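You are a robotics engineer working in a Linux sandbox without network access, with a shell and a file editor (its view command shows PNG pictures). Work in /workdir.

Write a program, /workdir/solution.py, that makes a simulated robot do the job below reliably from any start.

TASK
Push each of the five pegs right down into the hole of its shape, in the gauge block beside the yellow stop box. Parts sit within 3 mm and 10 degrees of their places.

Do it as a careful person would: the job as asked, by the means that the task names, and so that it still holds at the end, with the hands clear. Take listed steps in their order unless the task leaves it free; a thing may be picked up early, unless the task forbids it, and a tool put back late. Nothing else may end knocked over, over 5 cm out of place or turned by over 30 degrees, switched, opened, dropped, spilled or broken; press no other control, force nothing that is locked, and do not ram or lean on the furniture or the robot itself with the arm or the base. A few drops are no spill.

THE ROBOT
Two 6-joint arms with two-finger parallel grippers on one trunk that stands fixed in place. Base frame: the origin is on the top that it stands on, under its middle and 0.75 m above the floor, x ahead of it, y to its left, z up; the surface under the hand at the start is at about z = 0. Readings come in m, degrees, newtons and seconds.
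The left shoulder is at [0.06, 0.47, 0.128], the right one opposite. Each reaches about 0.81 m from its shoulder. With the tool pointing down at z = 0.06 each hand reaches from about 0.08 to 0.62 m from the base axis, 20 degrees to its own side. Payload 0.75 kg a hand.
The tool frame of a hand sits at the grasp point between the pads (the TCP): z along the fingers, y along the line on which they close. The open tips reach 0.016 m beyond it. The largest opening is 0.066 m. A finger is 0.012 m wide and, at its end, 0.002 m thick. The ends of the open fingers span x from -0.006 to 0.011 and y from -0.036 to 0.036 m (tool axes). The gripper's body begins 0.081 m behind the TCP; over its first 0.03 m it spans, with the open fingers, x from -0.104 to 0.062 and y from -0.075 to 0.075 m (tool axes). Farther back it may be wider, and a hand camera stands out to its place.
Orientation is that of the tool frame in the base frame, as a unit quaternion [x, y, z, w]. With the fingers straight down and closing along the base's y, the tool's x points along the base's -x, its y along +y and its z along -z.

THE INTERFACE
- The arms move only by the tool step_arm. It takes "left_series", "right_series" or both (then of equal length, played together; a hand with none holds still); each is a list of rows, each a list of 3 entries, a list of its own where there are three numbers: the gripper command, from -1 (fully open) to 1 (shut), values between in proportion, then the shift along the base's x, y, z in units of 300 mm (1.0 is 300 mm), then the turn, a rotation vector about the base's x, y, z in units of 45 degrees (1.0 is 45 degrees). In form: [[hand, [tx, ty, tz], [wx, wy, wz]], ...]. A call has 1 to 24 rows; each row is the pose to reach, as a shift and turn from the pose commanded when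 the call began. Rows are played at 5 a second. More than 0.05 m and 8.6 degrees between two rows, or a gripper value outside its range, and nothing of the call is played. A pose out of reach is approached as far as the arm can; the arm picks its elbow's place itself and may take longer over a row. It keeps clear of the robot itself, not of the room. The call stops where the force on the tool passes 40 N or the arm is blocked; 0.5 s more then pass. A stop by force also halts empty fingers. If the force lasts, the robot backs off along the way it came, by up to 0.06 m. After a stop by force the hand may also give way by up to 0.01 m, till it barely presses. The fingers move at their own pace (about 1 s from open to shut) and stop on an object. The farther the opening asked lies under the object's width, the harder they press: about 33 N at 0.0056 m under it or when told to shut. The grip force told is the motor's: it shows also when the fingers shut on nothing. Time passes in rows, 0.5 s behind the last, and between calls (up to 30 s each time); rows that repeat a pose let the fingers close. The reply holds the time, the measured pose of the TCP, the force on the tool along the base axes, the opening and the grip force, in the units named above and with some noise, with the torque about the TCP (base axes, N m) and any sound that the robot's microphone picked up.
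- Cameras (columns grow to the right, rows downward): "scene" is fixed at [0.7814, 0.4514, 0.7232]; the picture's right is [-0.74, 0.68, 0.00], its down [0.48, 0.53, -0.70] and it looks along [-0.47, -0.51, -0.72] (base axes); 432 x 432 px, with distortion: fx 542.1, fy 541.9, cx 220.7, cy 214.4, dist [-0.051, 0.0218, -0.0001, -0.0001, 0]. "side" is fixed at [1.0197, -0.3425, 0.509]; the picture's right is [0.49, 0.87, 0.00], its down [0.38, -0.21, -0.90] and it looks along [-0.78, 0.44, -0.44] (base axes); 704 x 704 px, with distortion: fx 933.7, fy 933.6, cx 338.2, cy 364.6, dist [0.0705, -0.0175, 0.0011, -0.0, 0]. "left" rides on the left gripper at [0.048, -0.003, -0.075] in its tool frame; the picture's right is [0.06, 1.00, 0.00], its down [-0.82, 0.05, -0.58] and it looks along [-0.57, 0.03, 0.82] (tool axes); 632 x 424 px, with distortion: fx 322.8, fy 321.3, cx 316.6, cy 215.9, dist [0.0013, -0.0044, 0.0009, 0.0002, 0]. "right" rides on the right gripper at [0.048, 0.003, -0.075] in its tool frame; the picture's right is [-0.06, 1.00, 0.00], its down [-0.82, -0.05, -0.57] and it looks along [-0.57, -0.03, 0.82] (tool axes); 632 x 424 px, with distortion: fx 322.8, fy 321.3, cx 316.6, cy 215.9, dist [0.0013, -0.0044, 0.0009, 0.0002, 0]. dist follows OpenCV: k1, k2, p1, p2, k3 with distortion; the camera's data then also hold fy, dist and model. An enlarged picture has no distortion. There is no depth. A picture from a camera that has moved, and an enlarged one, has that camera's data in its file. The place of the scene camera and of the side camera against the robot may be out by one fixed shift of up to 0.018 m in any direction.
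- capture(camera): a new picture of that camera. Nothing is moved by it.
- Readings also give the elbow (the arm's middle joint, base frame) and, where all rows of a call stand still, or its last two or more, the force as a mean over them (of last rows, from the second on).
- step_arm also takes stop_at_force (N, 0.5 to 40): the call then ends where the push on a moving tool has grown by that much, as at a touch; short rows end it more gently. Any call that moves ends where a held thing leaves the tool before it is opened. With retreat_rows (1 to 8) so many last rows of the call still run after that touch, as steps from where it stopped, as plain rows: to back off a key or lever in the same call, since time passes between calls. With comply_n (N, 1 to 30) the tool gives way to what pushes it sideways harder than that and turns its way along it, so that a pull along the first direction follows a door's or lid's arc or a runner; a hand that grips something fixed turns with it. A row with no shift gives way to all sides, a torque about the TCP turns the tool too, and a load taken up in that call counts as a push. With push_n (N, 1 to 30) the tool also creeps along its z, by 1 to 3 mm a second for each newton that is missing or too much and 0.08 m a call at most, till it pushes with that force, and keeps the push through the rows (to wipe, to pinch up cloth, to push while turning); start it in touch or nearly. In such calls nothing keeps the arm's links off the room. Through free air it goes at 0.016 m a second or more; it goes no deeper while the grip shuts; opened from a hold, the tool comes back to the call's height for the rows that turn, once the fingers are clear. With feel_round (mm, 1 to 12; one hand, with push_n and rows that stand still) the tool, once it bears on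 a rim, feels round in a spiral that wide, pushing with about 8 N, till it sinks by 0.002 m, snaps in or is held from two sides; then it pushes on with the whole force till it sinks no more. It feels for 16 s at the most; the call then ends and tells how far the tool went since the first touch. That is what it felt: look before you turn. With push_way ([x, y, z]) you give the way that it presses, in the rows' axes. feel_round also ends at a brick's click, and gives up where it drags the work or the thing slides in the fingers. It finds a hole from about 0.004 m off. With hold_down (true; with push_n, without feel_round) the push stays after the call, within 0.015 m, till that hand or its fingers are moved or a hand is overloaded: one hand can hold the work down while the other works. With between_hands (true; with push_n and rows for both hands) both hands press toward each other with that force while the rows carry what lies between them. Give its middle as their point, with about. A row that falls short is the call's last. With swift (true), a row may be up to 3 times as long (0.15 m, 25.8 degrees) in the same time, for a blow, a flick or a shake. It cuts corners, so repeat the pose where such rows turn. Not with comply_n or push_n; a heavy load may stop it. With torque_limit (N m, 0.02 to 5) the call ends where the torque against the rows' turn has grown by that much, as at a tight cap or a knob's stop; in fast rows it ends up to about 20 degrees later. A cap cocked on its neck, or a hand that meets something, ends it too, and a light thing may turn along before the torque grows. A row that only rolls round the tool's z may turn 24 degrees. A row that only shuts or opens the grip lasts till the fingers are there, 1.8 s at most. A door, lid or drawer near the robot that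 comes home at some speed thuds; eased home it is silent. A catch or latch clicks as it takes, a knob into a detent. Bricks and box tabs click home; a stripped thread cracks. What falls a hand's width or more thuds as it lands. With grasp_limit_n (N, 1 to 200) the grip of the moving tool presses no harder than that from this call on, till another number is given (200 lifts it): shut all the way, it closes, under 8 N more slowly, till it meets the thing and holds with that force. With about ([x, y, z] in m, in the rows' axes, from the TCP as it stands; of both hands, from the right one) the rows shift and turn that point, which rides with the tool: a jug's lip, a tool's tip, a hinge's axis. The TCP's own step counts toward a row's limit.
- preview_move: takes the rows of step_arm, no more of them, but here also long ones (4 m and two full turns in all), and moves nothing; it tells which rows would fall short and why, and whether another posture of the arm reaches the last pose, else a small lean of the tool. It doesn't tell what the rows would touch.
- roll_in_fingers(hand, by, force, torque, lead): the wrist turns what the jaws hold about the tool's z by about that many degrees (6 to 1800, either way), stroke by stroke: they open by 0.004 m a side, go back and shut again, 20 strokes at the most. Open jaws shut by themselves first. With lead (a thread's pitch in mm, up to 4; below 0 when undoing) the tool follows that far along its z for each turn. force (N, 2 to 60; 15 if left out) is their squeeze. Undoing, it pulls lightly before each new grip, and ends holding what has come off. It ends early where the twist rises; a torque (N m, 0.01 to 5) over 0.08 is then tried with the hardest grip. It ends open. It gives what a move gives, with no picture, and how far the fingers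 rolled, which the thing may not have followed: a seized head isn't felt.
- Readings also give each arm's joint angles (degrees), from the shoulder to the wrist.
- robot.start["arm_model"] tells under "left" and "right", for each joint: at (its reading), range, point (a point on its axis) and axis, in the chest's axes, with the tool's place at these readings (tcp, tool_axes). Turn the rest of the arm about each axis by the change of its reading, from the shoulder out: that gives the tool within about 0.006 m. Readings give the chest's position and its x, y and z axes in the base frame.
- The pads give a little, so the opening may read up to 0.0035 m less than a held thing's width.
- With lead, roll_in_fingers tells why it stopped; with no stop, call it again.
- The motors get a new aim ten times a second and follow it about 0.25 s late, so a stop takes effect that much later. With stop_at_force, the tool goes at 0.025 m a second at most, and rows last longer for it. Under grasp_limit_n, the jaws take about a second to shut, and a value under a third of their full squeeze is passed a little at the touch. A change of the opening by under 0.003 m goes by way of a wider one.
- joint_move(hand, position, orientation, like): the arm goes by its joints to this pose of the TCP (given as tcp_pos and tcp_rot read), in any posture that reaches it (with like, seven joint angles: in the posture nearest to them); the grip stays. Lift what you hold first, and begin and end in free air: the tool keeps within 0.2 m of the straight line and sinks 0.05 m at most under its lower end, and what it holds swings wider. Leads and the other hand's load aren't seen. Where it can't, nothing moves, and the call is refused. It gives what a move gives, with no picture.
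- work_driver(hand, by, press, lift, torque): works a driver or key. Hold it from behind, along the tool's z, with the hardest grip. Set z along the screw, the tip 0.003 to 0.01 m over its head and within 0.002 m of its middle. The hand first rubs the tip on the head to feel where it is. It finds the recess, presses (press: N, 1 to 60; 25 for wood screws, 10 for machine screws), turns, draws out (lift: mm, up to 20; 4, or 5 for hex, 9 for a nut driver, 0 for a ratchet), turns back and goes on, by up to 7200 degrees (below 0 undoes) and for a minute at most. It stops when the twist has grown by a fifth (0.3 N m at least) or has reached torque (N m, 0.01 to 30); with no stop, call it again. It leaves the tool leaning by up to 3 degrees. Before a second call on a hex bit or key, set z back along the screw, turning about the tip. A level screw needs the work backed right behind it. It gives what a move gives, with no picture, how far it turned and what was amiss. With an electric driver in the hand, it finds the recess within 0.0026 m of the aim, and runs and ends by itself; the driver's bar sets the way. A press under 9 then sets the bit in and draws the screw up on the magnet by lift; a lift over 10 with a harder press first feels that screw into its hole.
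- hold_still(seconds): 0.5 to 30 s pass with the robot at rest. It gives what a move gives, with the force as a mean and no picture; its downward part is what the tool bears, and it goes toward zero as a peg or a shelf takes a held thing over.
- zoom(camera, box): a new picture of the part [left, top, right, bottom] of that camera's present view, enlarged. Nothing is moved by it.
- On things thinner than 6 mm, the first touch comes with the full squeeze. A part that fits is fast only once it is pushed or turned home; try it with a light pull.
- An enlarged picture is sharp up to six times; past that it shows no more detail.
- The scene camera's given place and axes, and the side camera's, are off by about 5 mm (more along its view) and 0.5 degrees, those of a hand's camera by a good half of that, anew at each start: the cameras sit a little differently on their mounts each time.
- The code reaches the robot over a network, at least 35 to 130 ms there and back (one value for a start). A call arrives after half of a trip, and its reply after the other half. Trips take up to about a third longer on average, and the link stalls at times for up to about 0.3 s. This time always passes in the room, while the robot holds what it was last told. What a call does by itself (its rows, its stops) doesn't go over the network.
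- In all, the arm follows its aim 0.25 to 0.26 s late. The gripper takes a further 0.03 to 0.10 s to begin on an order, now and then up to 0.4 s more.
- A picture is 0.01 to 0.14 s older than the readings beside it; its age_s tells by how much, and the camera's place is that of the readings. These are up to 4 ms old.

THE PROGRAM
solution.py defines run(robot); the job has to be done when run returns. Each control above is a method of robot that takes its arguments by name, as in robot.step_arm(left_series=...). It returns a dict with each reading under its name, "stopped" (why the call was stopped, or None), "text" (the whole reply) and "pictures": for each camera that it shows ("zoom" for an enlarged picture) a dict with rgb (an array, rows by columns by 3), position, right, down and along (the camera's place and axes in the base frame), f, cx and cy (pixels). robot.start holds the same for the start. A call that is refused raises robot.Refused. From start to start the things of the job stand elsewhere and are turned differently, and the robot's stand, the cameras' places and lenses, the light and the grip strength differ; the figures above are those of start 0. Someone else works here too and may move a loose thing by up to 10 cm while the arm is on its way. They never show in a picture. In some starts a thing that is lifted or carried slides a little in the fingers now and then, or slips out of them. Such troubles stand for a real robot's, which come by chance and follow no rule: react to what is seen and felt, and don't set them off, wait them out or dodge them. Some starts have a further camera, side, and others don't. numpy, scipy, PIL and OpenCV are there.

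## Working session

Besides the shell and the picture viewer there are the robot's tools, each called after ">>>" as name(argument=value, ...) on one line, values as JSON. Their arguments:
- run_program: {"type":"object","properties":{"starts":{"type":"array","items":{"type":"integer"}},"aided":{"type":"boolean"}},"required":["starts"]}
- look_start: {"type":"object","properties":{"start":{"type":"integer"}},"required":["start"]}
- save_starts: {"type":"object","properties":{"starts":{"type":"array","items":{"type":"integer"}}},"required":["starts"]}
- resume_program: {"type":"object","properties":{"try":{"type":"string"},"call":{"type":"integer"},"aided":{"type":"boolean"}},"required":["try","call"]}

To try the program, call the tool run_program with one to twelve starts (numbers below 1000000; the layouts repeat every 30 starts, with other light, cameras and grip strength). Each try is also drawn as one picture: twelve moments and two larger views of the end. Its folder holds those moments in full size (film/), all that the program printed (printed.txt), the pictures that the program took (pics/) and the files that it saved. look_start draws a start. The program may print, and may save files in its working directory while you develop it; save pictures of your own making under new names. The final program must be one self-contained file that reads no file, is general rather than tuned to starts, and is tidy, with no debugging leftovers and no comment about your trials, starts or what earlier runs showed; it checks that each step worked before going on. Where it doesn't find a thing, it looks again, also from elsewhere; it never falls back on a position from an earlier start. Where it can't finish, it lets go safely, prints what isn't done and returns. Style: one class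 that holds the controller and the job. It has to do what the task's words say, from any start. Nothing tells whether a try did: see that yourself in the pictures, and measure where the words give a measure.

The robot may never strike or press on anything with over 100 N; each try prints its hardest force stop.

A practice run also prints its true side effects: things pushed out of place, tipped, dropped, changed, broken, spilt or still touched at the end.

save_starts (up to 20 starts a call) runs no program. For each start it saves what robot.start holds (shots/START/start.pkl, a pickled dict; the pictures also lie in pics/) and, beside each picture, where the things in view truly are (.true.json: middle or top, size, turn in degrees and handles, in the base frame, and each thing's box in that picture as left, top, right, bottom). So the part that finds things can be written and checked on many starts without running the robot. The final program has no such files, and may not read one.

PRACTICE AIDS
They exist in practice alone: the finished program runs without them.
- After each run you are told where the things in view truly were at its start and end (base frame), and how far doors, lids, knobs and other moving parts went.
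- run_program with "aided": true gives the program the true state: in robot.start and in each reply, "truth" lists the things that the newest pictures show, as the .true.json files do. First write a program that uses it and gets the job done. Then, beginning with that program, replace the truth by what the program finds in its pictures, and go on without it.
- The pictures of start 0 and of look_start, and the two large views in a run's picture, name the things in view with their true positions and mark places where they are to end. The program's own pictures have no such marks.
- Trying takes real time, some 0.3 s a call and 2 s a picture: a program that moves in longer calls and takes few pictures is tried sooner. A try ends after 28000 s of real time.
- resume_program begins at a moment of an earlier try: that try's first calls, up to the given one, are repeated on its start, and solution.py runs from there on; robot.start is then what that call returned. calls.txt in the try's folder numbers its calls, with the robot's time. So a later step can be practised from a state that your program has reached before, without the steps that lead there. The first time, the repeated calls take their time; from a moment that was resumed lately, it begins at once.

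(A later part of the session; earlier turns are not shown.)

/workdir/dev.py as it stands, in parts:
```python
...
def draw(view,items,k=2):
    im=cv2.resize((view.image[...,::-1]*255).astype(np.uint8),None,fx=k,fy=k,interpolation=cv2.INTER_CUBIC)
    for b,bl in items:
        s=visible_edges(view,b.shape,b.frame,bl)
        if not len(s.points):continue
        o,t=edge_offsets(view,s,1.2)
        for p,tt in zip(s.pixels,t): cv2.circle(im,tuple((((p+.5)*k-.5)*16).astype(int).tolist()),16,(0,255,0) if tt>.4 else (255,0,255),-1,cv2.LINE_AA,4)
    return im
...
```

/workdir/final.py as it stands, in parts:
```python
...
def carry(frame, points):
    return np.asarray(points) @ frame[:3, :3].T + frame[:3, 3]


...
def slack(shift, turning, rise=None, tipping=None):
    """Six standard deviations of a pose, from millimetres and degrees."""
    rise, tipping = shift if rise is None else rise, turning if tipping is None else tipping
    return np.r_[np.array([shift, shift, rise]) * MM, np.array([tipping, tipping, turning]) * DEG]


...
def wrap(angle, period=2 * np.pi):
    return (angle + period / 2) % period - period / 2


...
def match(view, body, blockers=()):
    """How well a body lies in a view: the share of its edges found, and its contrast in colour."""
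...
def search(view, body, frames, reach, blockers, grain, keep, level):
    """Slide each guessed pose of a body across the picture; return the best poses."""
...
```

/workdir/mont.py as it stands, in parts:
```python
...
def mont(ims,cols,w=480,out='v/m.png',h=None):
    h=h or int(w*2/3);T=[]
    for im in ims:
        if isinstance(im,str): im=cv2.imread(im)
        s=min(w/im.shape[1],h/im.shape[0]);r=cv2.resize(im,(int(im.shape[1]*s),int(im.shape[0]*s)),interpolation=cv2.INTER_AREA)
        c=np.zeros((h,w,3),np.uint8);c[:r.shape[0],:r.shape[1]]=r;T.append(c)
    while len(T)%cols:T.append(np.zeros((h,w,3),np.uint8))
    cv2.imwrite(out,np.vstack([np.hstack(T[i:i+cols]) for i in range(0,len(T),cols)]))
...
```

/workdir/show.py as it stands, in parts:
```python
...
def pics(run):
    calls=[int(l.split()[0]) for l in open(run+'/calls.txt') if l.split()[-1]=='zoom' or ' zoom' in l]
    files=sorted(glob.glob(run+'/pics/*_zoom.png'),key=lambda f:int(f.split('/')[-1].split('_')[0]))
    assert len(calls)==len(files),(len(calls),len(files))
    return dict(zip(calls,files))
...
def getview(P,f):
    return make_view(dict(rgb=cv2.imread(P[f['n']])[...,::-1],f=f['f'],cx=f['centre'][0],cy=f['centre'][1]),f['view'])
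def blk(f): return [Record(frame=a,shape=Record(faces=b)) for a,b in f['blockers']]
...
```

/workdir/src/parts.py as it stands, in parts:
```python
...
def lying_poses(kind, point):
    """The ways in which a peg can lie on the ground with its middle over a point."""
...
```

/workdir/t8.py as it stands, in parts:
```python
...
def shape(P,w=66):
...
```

```bash
cd /workdir && n=$(grep -n "TROUBLE 157" runs/010_start80/dev.txt | cut -d: -f1); tail -n +$((n-8)) runs/010_start80/dev.txt | grep -v "SEAT\|block e\|rack e\| squar\| hexag\| trian\| flat e" | head -90 | cut -c1-170
```

```text
   mv 152 l miss [-0.  -0.5 -0.9 -0.1  0.   0.1] q [ -64.   61.   41.   43.   99. -115.] w36.1 
   mv 154 l miss [-0.1 -0.5 -0.9 -0.2 -0.1 -0. ] q [ -64.   58.   35.   44.  106. -109.] w19.0 
    loc 155 half- e0.92 c0.97 n86 [ 0.2  0.1  0.3  0.2  0.  -0.6] 0.2s
 > deliver 155 260.9 left
    loc 156 half- e0.93 c0.97 n86 [ 0. -0. -0. -0. -0. -0.] 0.2s
 PLAN half-round left direct cost 0.2 tilt 50 w 19 [647.  70.  44.] 0.0s
 > insert 156 260.9 left
  !! 157 step_arm stopped in row 10 (left hand): the held thing left the tool; the commanded pose is now the measured one ['heard: thud', 'stopped in row 10 (left hand): 
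 TROUBLE 157 the left arm was stopped: stopped in row 10 (left hand): the held thing left the tool; the commanded pose is now the measured one
 > retreat 157 264.3 left
 > retreat 158 265.5 right
 > survey 158 265.5
   mv 159 l miss [-0.3  0.4  1.1 -0.1  0.1 -0. ] q [-58.  42.  34.  32.  96. -84.] w65.7 {'free': False}
   mv 161 l miss [-1.4 -0.1  1.8  0.2 -0.4 -0.4] q [  7. -15. 100.   0.  95.   8.] w65.7 
    loc 167 half- e0.30 c0.44 n118 [ 21.1 -18.3 -92.5  -6.  -16.  -74.5] 0.7s
    loc 167 half- e0.32 c0.32 n132 [  52.6    5.8  -79.5   80.5   68.6 -138.3] 2.6s
    loc 169 half- e0.39 c0.65 n122 [ 23.3 -22.6 -92.4  16.6  -8.7  98.6] 0.7s
    loc 169 half- e0.83 c1.00 n128 [ 14.8 -12.5 -77.   30.8  72.  -53.1] 2.6s
 FOUND 169 half-round (array([443.,  56.,  48.]), 91)
 > fetch 170 273.1 half-round
 PLAN half-round right staged cost 17.7 tilt 70 w 20 [530. -40.  32.] 8.1s
   mv 171 r miss [-0.4 -0.8 -0.3  0.1 -0.1 -0.1] q [42. 51. 45. 23. 64. 85.] w65.9 
    loc 172 half- e0.80 c0.67 n102 [ 0.4  0.5 -7.   1.4 -2.9  0.6] 0.5s
   mv 173 r miss [ 0.5 -1.7 -1.3 -0.1  0.2 -0.2] q [43. 52. 51. 24. 54. 82.] w36.0 
    loc 174 half- e0.74 c0.61 n71 [ 1.2 -0.1  2.7  0.1 -0.3 -0.7] 0.3s
   mv 175 r miss [ 0.3 -0.5 -1.5 -0.2 -0.   0. ] q [43. 52. 51. 24. 53. 83.] w36.0 
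   mv 176 r miss [ 1.6 -0.5  4.2  0.3 -0.2 -0. ] q [44. 56. 48. 24. 52. 83.] w36.2 
   mv 177 r miss [ 1.9  0.4  3.9  0.5 -0.4 -0.2] q [44. 56. 48. 24. 52. 83.] w35.9 
   mv 178 r miss [ 1.7  0.2  3.7  0.4 -0.2 -0.4] q [44. 56. 48. 24. 52. 83.] w35.1 
   mv 179 r miss [ 1.7  0.3  3.8  0.4 -0.5 -0.2] q [44. 56. 48. 24. 52. 83.] w35.3 
   mv 180 r miss [ 1.7  0.4  3.8  0.2 -0.3 -0.1] q [44. 56. 48. 24. 52. 83.] w35.3 
    loc 181 half- e0.75 c0.67 n73 [ 0.1  1.3  2.5 -0.5 -1.2 -0.2] 0.3s
   mv 182 r miss [ 1.7 -0.8  0.3 -0.1 -0.3 -0.4] q [45. 56. 48. 22. 51. 84.] w35.3 
   mv 183 r miss [ 1.2 -0.3  0.3  0.  -0.4 -0. ] q [45. 56. 48. 22. 51. 84.] w35.2 
   mv 184 r miss [-0.1  0.   0.3  0.  -0.   0.2] q [45. 56. 48. 22. 52. 84.] w35.5 
 TROUBLE 186 the fingers missed the half-round peg
 > retreat 186 315.2 left
 > retreat 186 315.2 right
   mv 187 r miss [ -2.1  -1.3 -16.5  -1.3   1.2   0.1] q [43. 51. 50. 22. 57. 84.] w36.4 {'free': False}
 > survey 187 317.0
   mv 188 r miss [-1.4  0.3  0.7  0.3 -0.1  0.2] q [ -8. -15. 100.   0.  95.  -8.] w65.8 
    loc 194 half- e0.46 c0.63 n117 [ 28.9 -29.9 -16.1 -80.  -43.9 -13.8] 0.9s
    loc 194 half- e0.78 c1.00 n147 [  34.3  -40.    -5.2 -133.4 -109.7   48.1] 2.7s
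 FOUND 194 half-round (array([477.,  16.,  43.]), 88)
 > fetch 195 322.0 half-round
 PLAN half-round left staged cost 20.3 tilt -60 w 28 [410.  80.  32.] 8.7s
   mv 196 l miss [ 2.   0.5 -0.7  0.4 -0.2 -0. ] q [-56.  33.  75.  26.  48. -15.] w65.7 
    loc 197 half- e0.57 c0.73 n158 [-0.3  1.3 -7.7 -0.8 -1.3  1.7] 0.5s
   mv 198 l miss [ 0.   0.6  1.1  0.3  0.1 -0. ] q [-56.  37.  78.  31.  43. -22.] w43.5 
    loc 199 half- e0.53 c0.72 n152 [ 1.3 -0.7 -0.9 -0.8  0.2  0.2] 0.5s
   mv 200 l miss [-0.5  0.8 -2.5  0.2  0.3  0.2] q [-55.  38.  78.  31.  41. -22.] w43.5 
   mv 201 l miss [ 2.2 -0.6  3.8 -0.1 -0.7 -0.4] q [-55.  38.  78.  31.  41. -22.] w43.5 
   mv 202 l miss [-0.5  0.9 -0.7  0.3  0.3  0.3] q [-55.  38.  78.  31.  42. -22.] w43.5 
   mv 203 l miss [-0.4 -2.8  6.6 -0.3 -0.5 -0.3] q [-54.  42.  75.  32.  39. -22.] w43.2 
   mv 204 l miss [ 0.5 -3.6  6.4 -0.8 -0.6 -0.1] q [-54.  42.  75.  32.  39. -22.] w42.8 
   mv 205 l miss [ 0.6 -3.6  6.4 -0.8 -0.6 -0.1] q [-54.  42.  75.  32.  39. -22.] w43.0 
   mv 206 l miss [ 0.6 -3.5  6.4 -1.  -0.4  0.1] q [-54.  42.  75.  31.  39. -22.] w43.0 
   mv 207 l miss [ 0.6 -3.3  6.4 -0.9 -0.5  0.1] q [-54.  42.  75.  31.  39. -23.] w43.1 
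    loc 208 half- e0.43 c0.70 n146 [ 0.9  0.2 -1.9  0.2  0.8  0.6] 0.4s
 TROUBLE 208 the half-round peg is not where it was
 > retreat 208 357.1 left
   mv 209 l miss [-2.   3.6 -4.1  1.2  0.6 -0.2] q [-56.  35.  77.  29.  45. -20.] w43.5 {'free': False}
 > retreat 209 359.4 right
 > survey 209 359.4
   mv 211 l miss [-6.6  1.2  1.6 -0.1 -0.6 -0.2] q [  8. -16. 100.  -0.  95.   8.] w65.5 
    loc 217 half- e0.46 c0.65 n117 [ -5.5  10.2 -10.9  87.1  22.6 -40.8] 0.6s
    loc 217 half- e0.82 c1.00 n128 [  0.9   0.3   4.8  46.4 -55.6  -2.2] 1.9s
 FOUND 217 half-round (array([478.,  16.,  48.]), 88)
   mv 220 l miss [ -0.3  -0.5 -11.1   0.9   0.3   0.1] q [-71.  49.  55.  18.  47. -36.] w65.5 
   mv 222 l miss [ 0.3  1.8 -6.5  0.5  0.4  0.2] q [-70.  52.  54.  18.  44. -35.] w39.4 
   mv 223 l miss [-0.4  0.8 -3.7  0.7  0.2 -0.1] q [-70.  52.  53.  18.  45. -34.] w39.4 
   mv 224 l miss [-1.8  1.1 -5.5  0.7  0.2 -0.1] q [-70.  52.  53.  18.  45. -35.] w39.4 
   mv 225 l miss [ 0.4 -0.5 -2.1  0.2 -0.  -0.1] q [-70.  52.  53.  18.  44. -34.] w39.4 
   mv 227 l miss [-0.1  0.9 -5.9  0.3  0.2 -0.1] q [-70.  52.  54.  18.  43. -34.] w39.4 
   mv 228 l miss [ 1.   1.4 -4.4  0.6 -0.1  0. ] q [-70.  52.  53.  18.  44. -35.] w39.4 
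   mv 229 l miss [-0.6  0.4 -2.6  0.4 -0.   0.1] q [-70.  52.  53.  18.  44. -35.] w39.4 
   mv 230 l miss [-0.7  0.4 -1.5  0.   0.  -0. ] q [-70.  52.  53.  18.  43. -35.] w39.4 
   mv 231 l miss [-1.3  1.3 -4.   0.3  0.4 -0.1] q [-69.  57.  48.  17.  44. -33.] w39.4 
   mv 232 l miss [ 0.8  0.9 -1.   0.3  0.   0.2] q [-69.  57.  48.  17.  44. -34.] w39.4 
   mv 234 l miss [ 0.4  0.7 -2.3  0.2  0.2  0.1] q [-70.  58.  47.  20.  46. -38.] w39.4 
   mv 235 l miss [ 0.5 -1.   2.4 -0.3 -0.2 -0.1] q [-70.  58.  47.  20.  45. -38.] w39.4 
   mv 236 l miss [ 0.5 -0.3 -1.2  0.1 -0.2 -0.1] q [-70.  58.  47.  20.  45. -39.] w39.4 
   mv 238 l miss [-0.4  1.  -4.2  0.4 -0.   0.1] q [-70.  55.  41.  17.  54. -34.] w22.5 
 > deliver 239 400.0 left
 > insert 240 400.0 left
   mv 241 l miss [ 0.9  0.5  4.5 -0.  -0.5 -0. ] q [-32.  54.  34.  -8.  57.  12.] w22.5 
   mv 242 r miss [-3.3  1.3 -8.8 -0.9  0.6  0.6] q [48. 39. 59. -1. 52.  3.] w65.8 
    joint 243 blo e0.00 n0 | 244 blo e0.85 n355 | 243 hex e0.90 n107 | 244 hex e0.86 n118
  TIP [ 1.2 -0.5 44.  -0.8 -1.1  3.5] held [ 1.5  0.2  3.4 -1.9 -0.9 -2.8]
   mv 245 l miss [-0.4  0.5 -3.   0.1  0.2  0.1] q [-31.  56.  37. -11.  55.  17.] w22.5 
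```

```bash
cd /workdir && python3 show.py 010_start80 4 450 169 172 174 181 194 197 199 208
```

```text
(no output)
```

View /workdir/v/m.png

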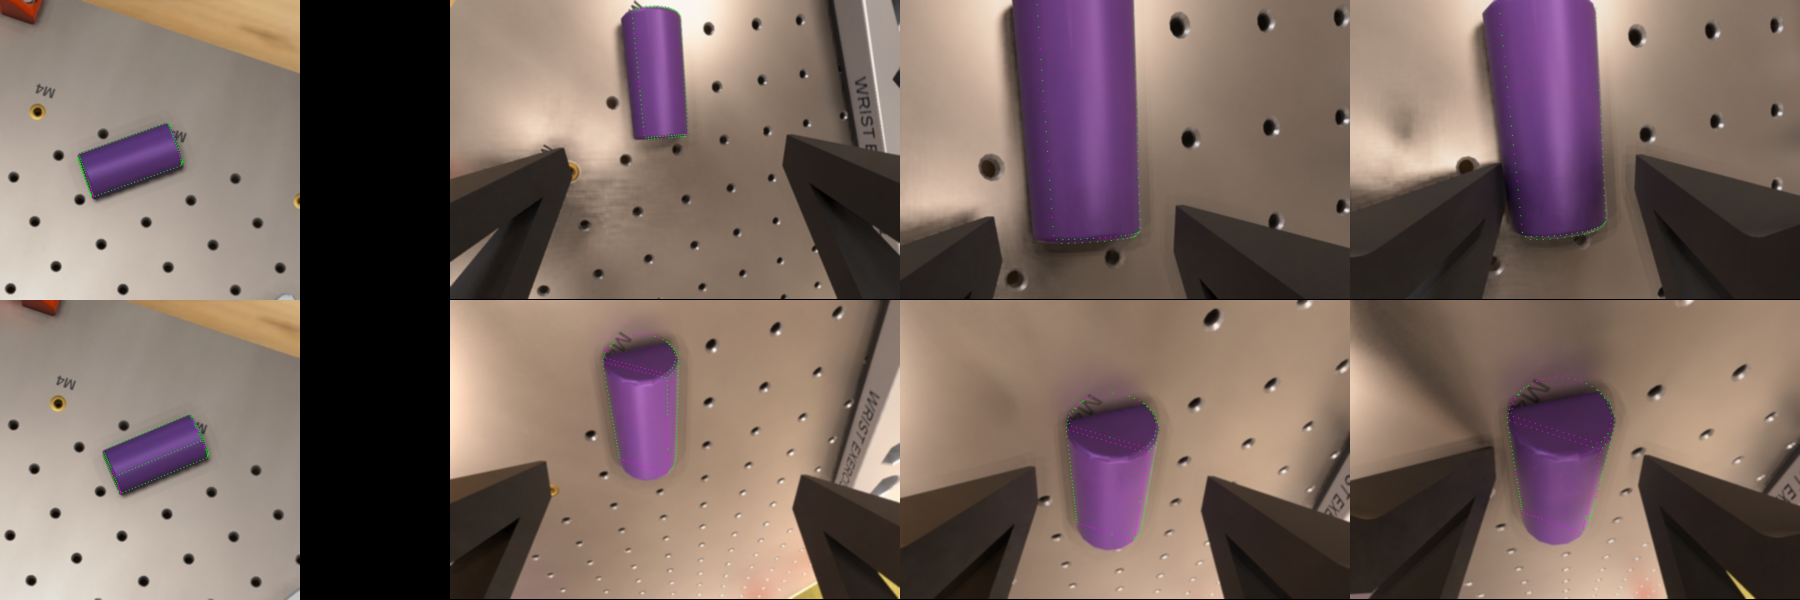

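```bash
cd /workdir && cp -r src src_v2 && cat sub.py && cat > t20.py <<'EOF'
from show import *
run='runs/010_start80';P=pics(run);FF=pickle.load(open(run+'/fits.pkl','rb'))
kind=KINDS['half-round'];peg=Record(shape=kind.shape,colour=kind.colour,frame=None)
ims=[]
for n in (172,197,199):
    f=[f for f in FF if f['n']==n][-1];v=getview(P,f);fr=f['frame']
    mid=carry(fr,UP*PEG_LENGTH/2);h=np.arctan2(fr[1,2],fr[0,2])
    G=lying_poses(kind,np.r_[mid[:2],PLATE_TOP])
    G=G[np.abs(wrap(np.arctan2(G[:,1,2],G[:,0,2])-h))<12*DEG]
    t=time.time()
    res=[]
    for frame in search(v,peg,G,20*MM,blk(f),0.8*MM,12,True):
        trial=Record(shape=peg.shape,colour=peg.colour,frame=frame)
        fit([(v,trial,blk(f))],[(trial,slack(10,6,5,5))]);m=match(v,trial,blk(f))
        res.append((m.score,trial,m))
        print(n,'e%.2f c%.2f'%(m.edges,m.contrast),'x-axis z %.2f -> %.2f'%(frame[2,0],trial.frame[2,0]),(carry(trial.frame,peg.shape.corners)[:,2].min()/MM).round(1))
    print(time.time()-t)
    ims.append(draw(v,[(max(res,key=lambda r:r[0])[1],blk(f))]))
mont(ims,3,500)
EOF
python3 t20.py
```

```text
def sub(f,a,b,n=1):
    f='/workdir/src/'+f+'.py';s=open(f).read(); assert s.count(a)==n,(f,a,s.count(a)); open(f,'w').write(s.replace(a,b))
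def between(f,a,b,new):
    f='/workdir/src/'+f+'.py';s=open(f).read();i=s.index(a);j=s.index(b,i+1) if b else len(s);open(f,'w').write(s[:i]+new+s[j:])
172 e0.87 c1.00 x-axis z 1.00 -> 1.00 32.9
172 e0.67 c1.00 x-axis z 0.24 -> 0.38 26.7
172 e0.73 c0.96 x-axis z -0.98 -> -0.97 27.2
172 e0.67 c0.97 x-axis z -0.98 -> -0.98 28.4
172 e0.74 c0.97 x-axis z -0.53 -> -0.55 30.4
172 e0.62 c0.88 x-axis z -0.82 -> -0.78 23.3
172 e0.69 c1.00 x-axis z -0.82 -> -0.81 26.4
172 e0.70 c0.70 x-axis z -0.16 -> -0.04 25.8
172 e0.72 c0.77 x-axis z 0.24 -> 0.26 35.6
172 e0.50 c0.74 x-axis z 1.00 -> 1.00 31.9
172 e0.69 c0.69 x-axis z -0.53 -> -0.61 22.8
172 e0.73 c0.62 x-axis z -0.16 -> -0.11 26.4
1.0838510990142822
197 e0.88 c1.00 x-axis z 1.00 -> 1.00 32.1
197 e0.52 c0.74 x-axis z -0.53 -> -0.47 31.0
197 e0.63 c0.80 x-axis z 0.24 -> 0.34 28.6
197 e0.49 c0.85 x-axis z -0.82 -> -0.84 25.0
197 e0.57 c0.85 x-axis z -0.98 -> -0.98 30.1
197 e0.52 c0.79 x-axis z -0.53 -> -0.48 29.8
197 e0.41 c0.87 x-axis z -0.82 -> -0.89 28.6
197 e0.55 c0.54 x-axis z 0.24 -> 0.29 27.9
197 e0.87 c1.00 x-axis z 1.00 -> 1.00 32.1
197 e0.55 c0.89 x-axis z 1.00 -> 1.00 36.0
197 e0.53 c0.80 x-axis z -0.98 -> -0.97 26.8
197 e0.45 c0.82 x-axis z -0.98 -> -0.96 28.3
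0.9561278820037842
199 e0.86 c1.00 x-axis z 1.00 -> 1.00 39.2
199 e0.64 c0.77 x-axis z 0.24 -> 0.31 32.8
199 e0.52 c0.73 x-axis z -0.82 -> -0.89 31.9
199 e0.52 c0.75 x-axis z -0.98 -> -0.96 32.3
199 e0.54 c0.75 x-axis z -0.98 -> -0.98 32.7
199 e0.55 c0.73 x-axis z -0.53 -> -0.55 32.8
199 e0.87 c1.00 x-axis z 1.00 -> 1.00 39.2
199 e0.49 c0.78 x-axis z -0.98 -> -0.95 32.5
199 e0.47 c0.78 x-axis z -0.82 -> -0.90 32.7
199 e0.56 c0.52 x-axis z 0.24 -> 0.19 31.8
199 e0.42 c0.78 x-axis z -0.98 -> -0.98 32.2
199 e0.44 c0.77 x-axis z -0.53 -> -0.53 34.8
1.143249273300171
```

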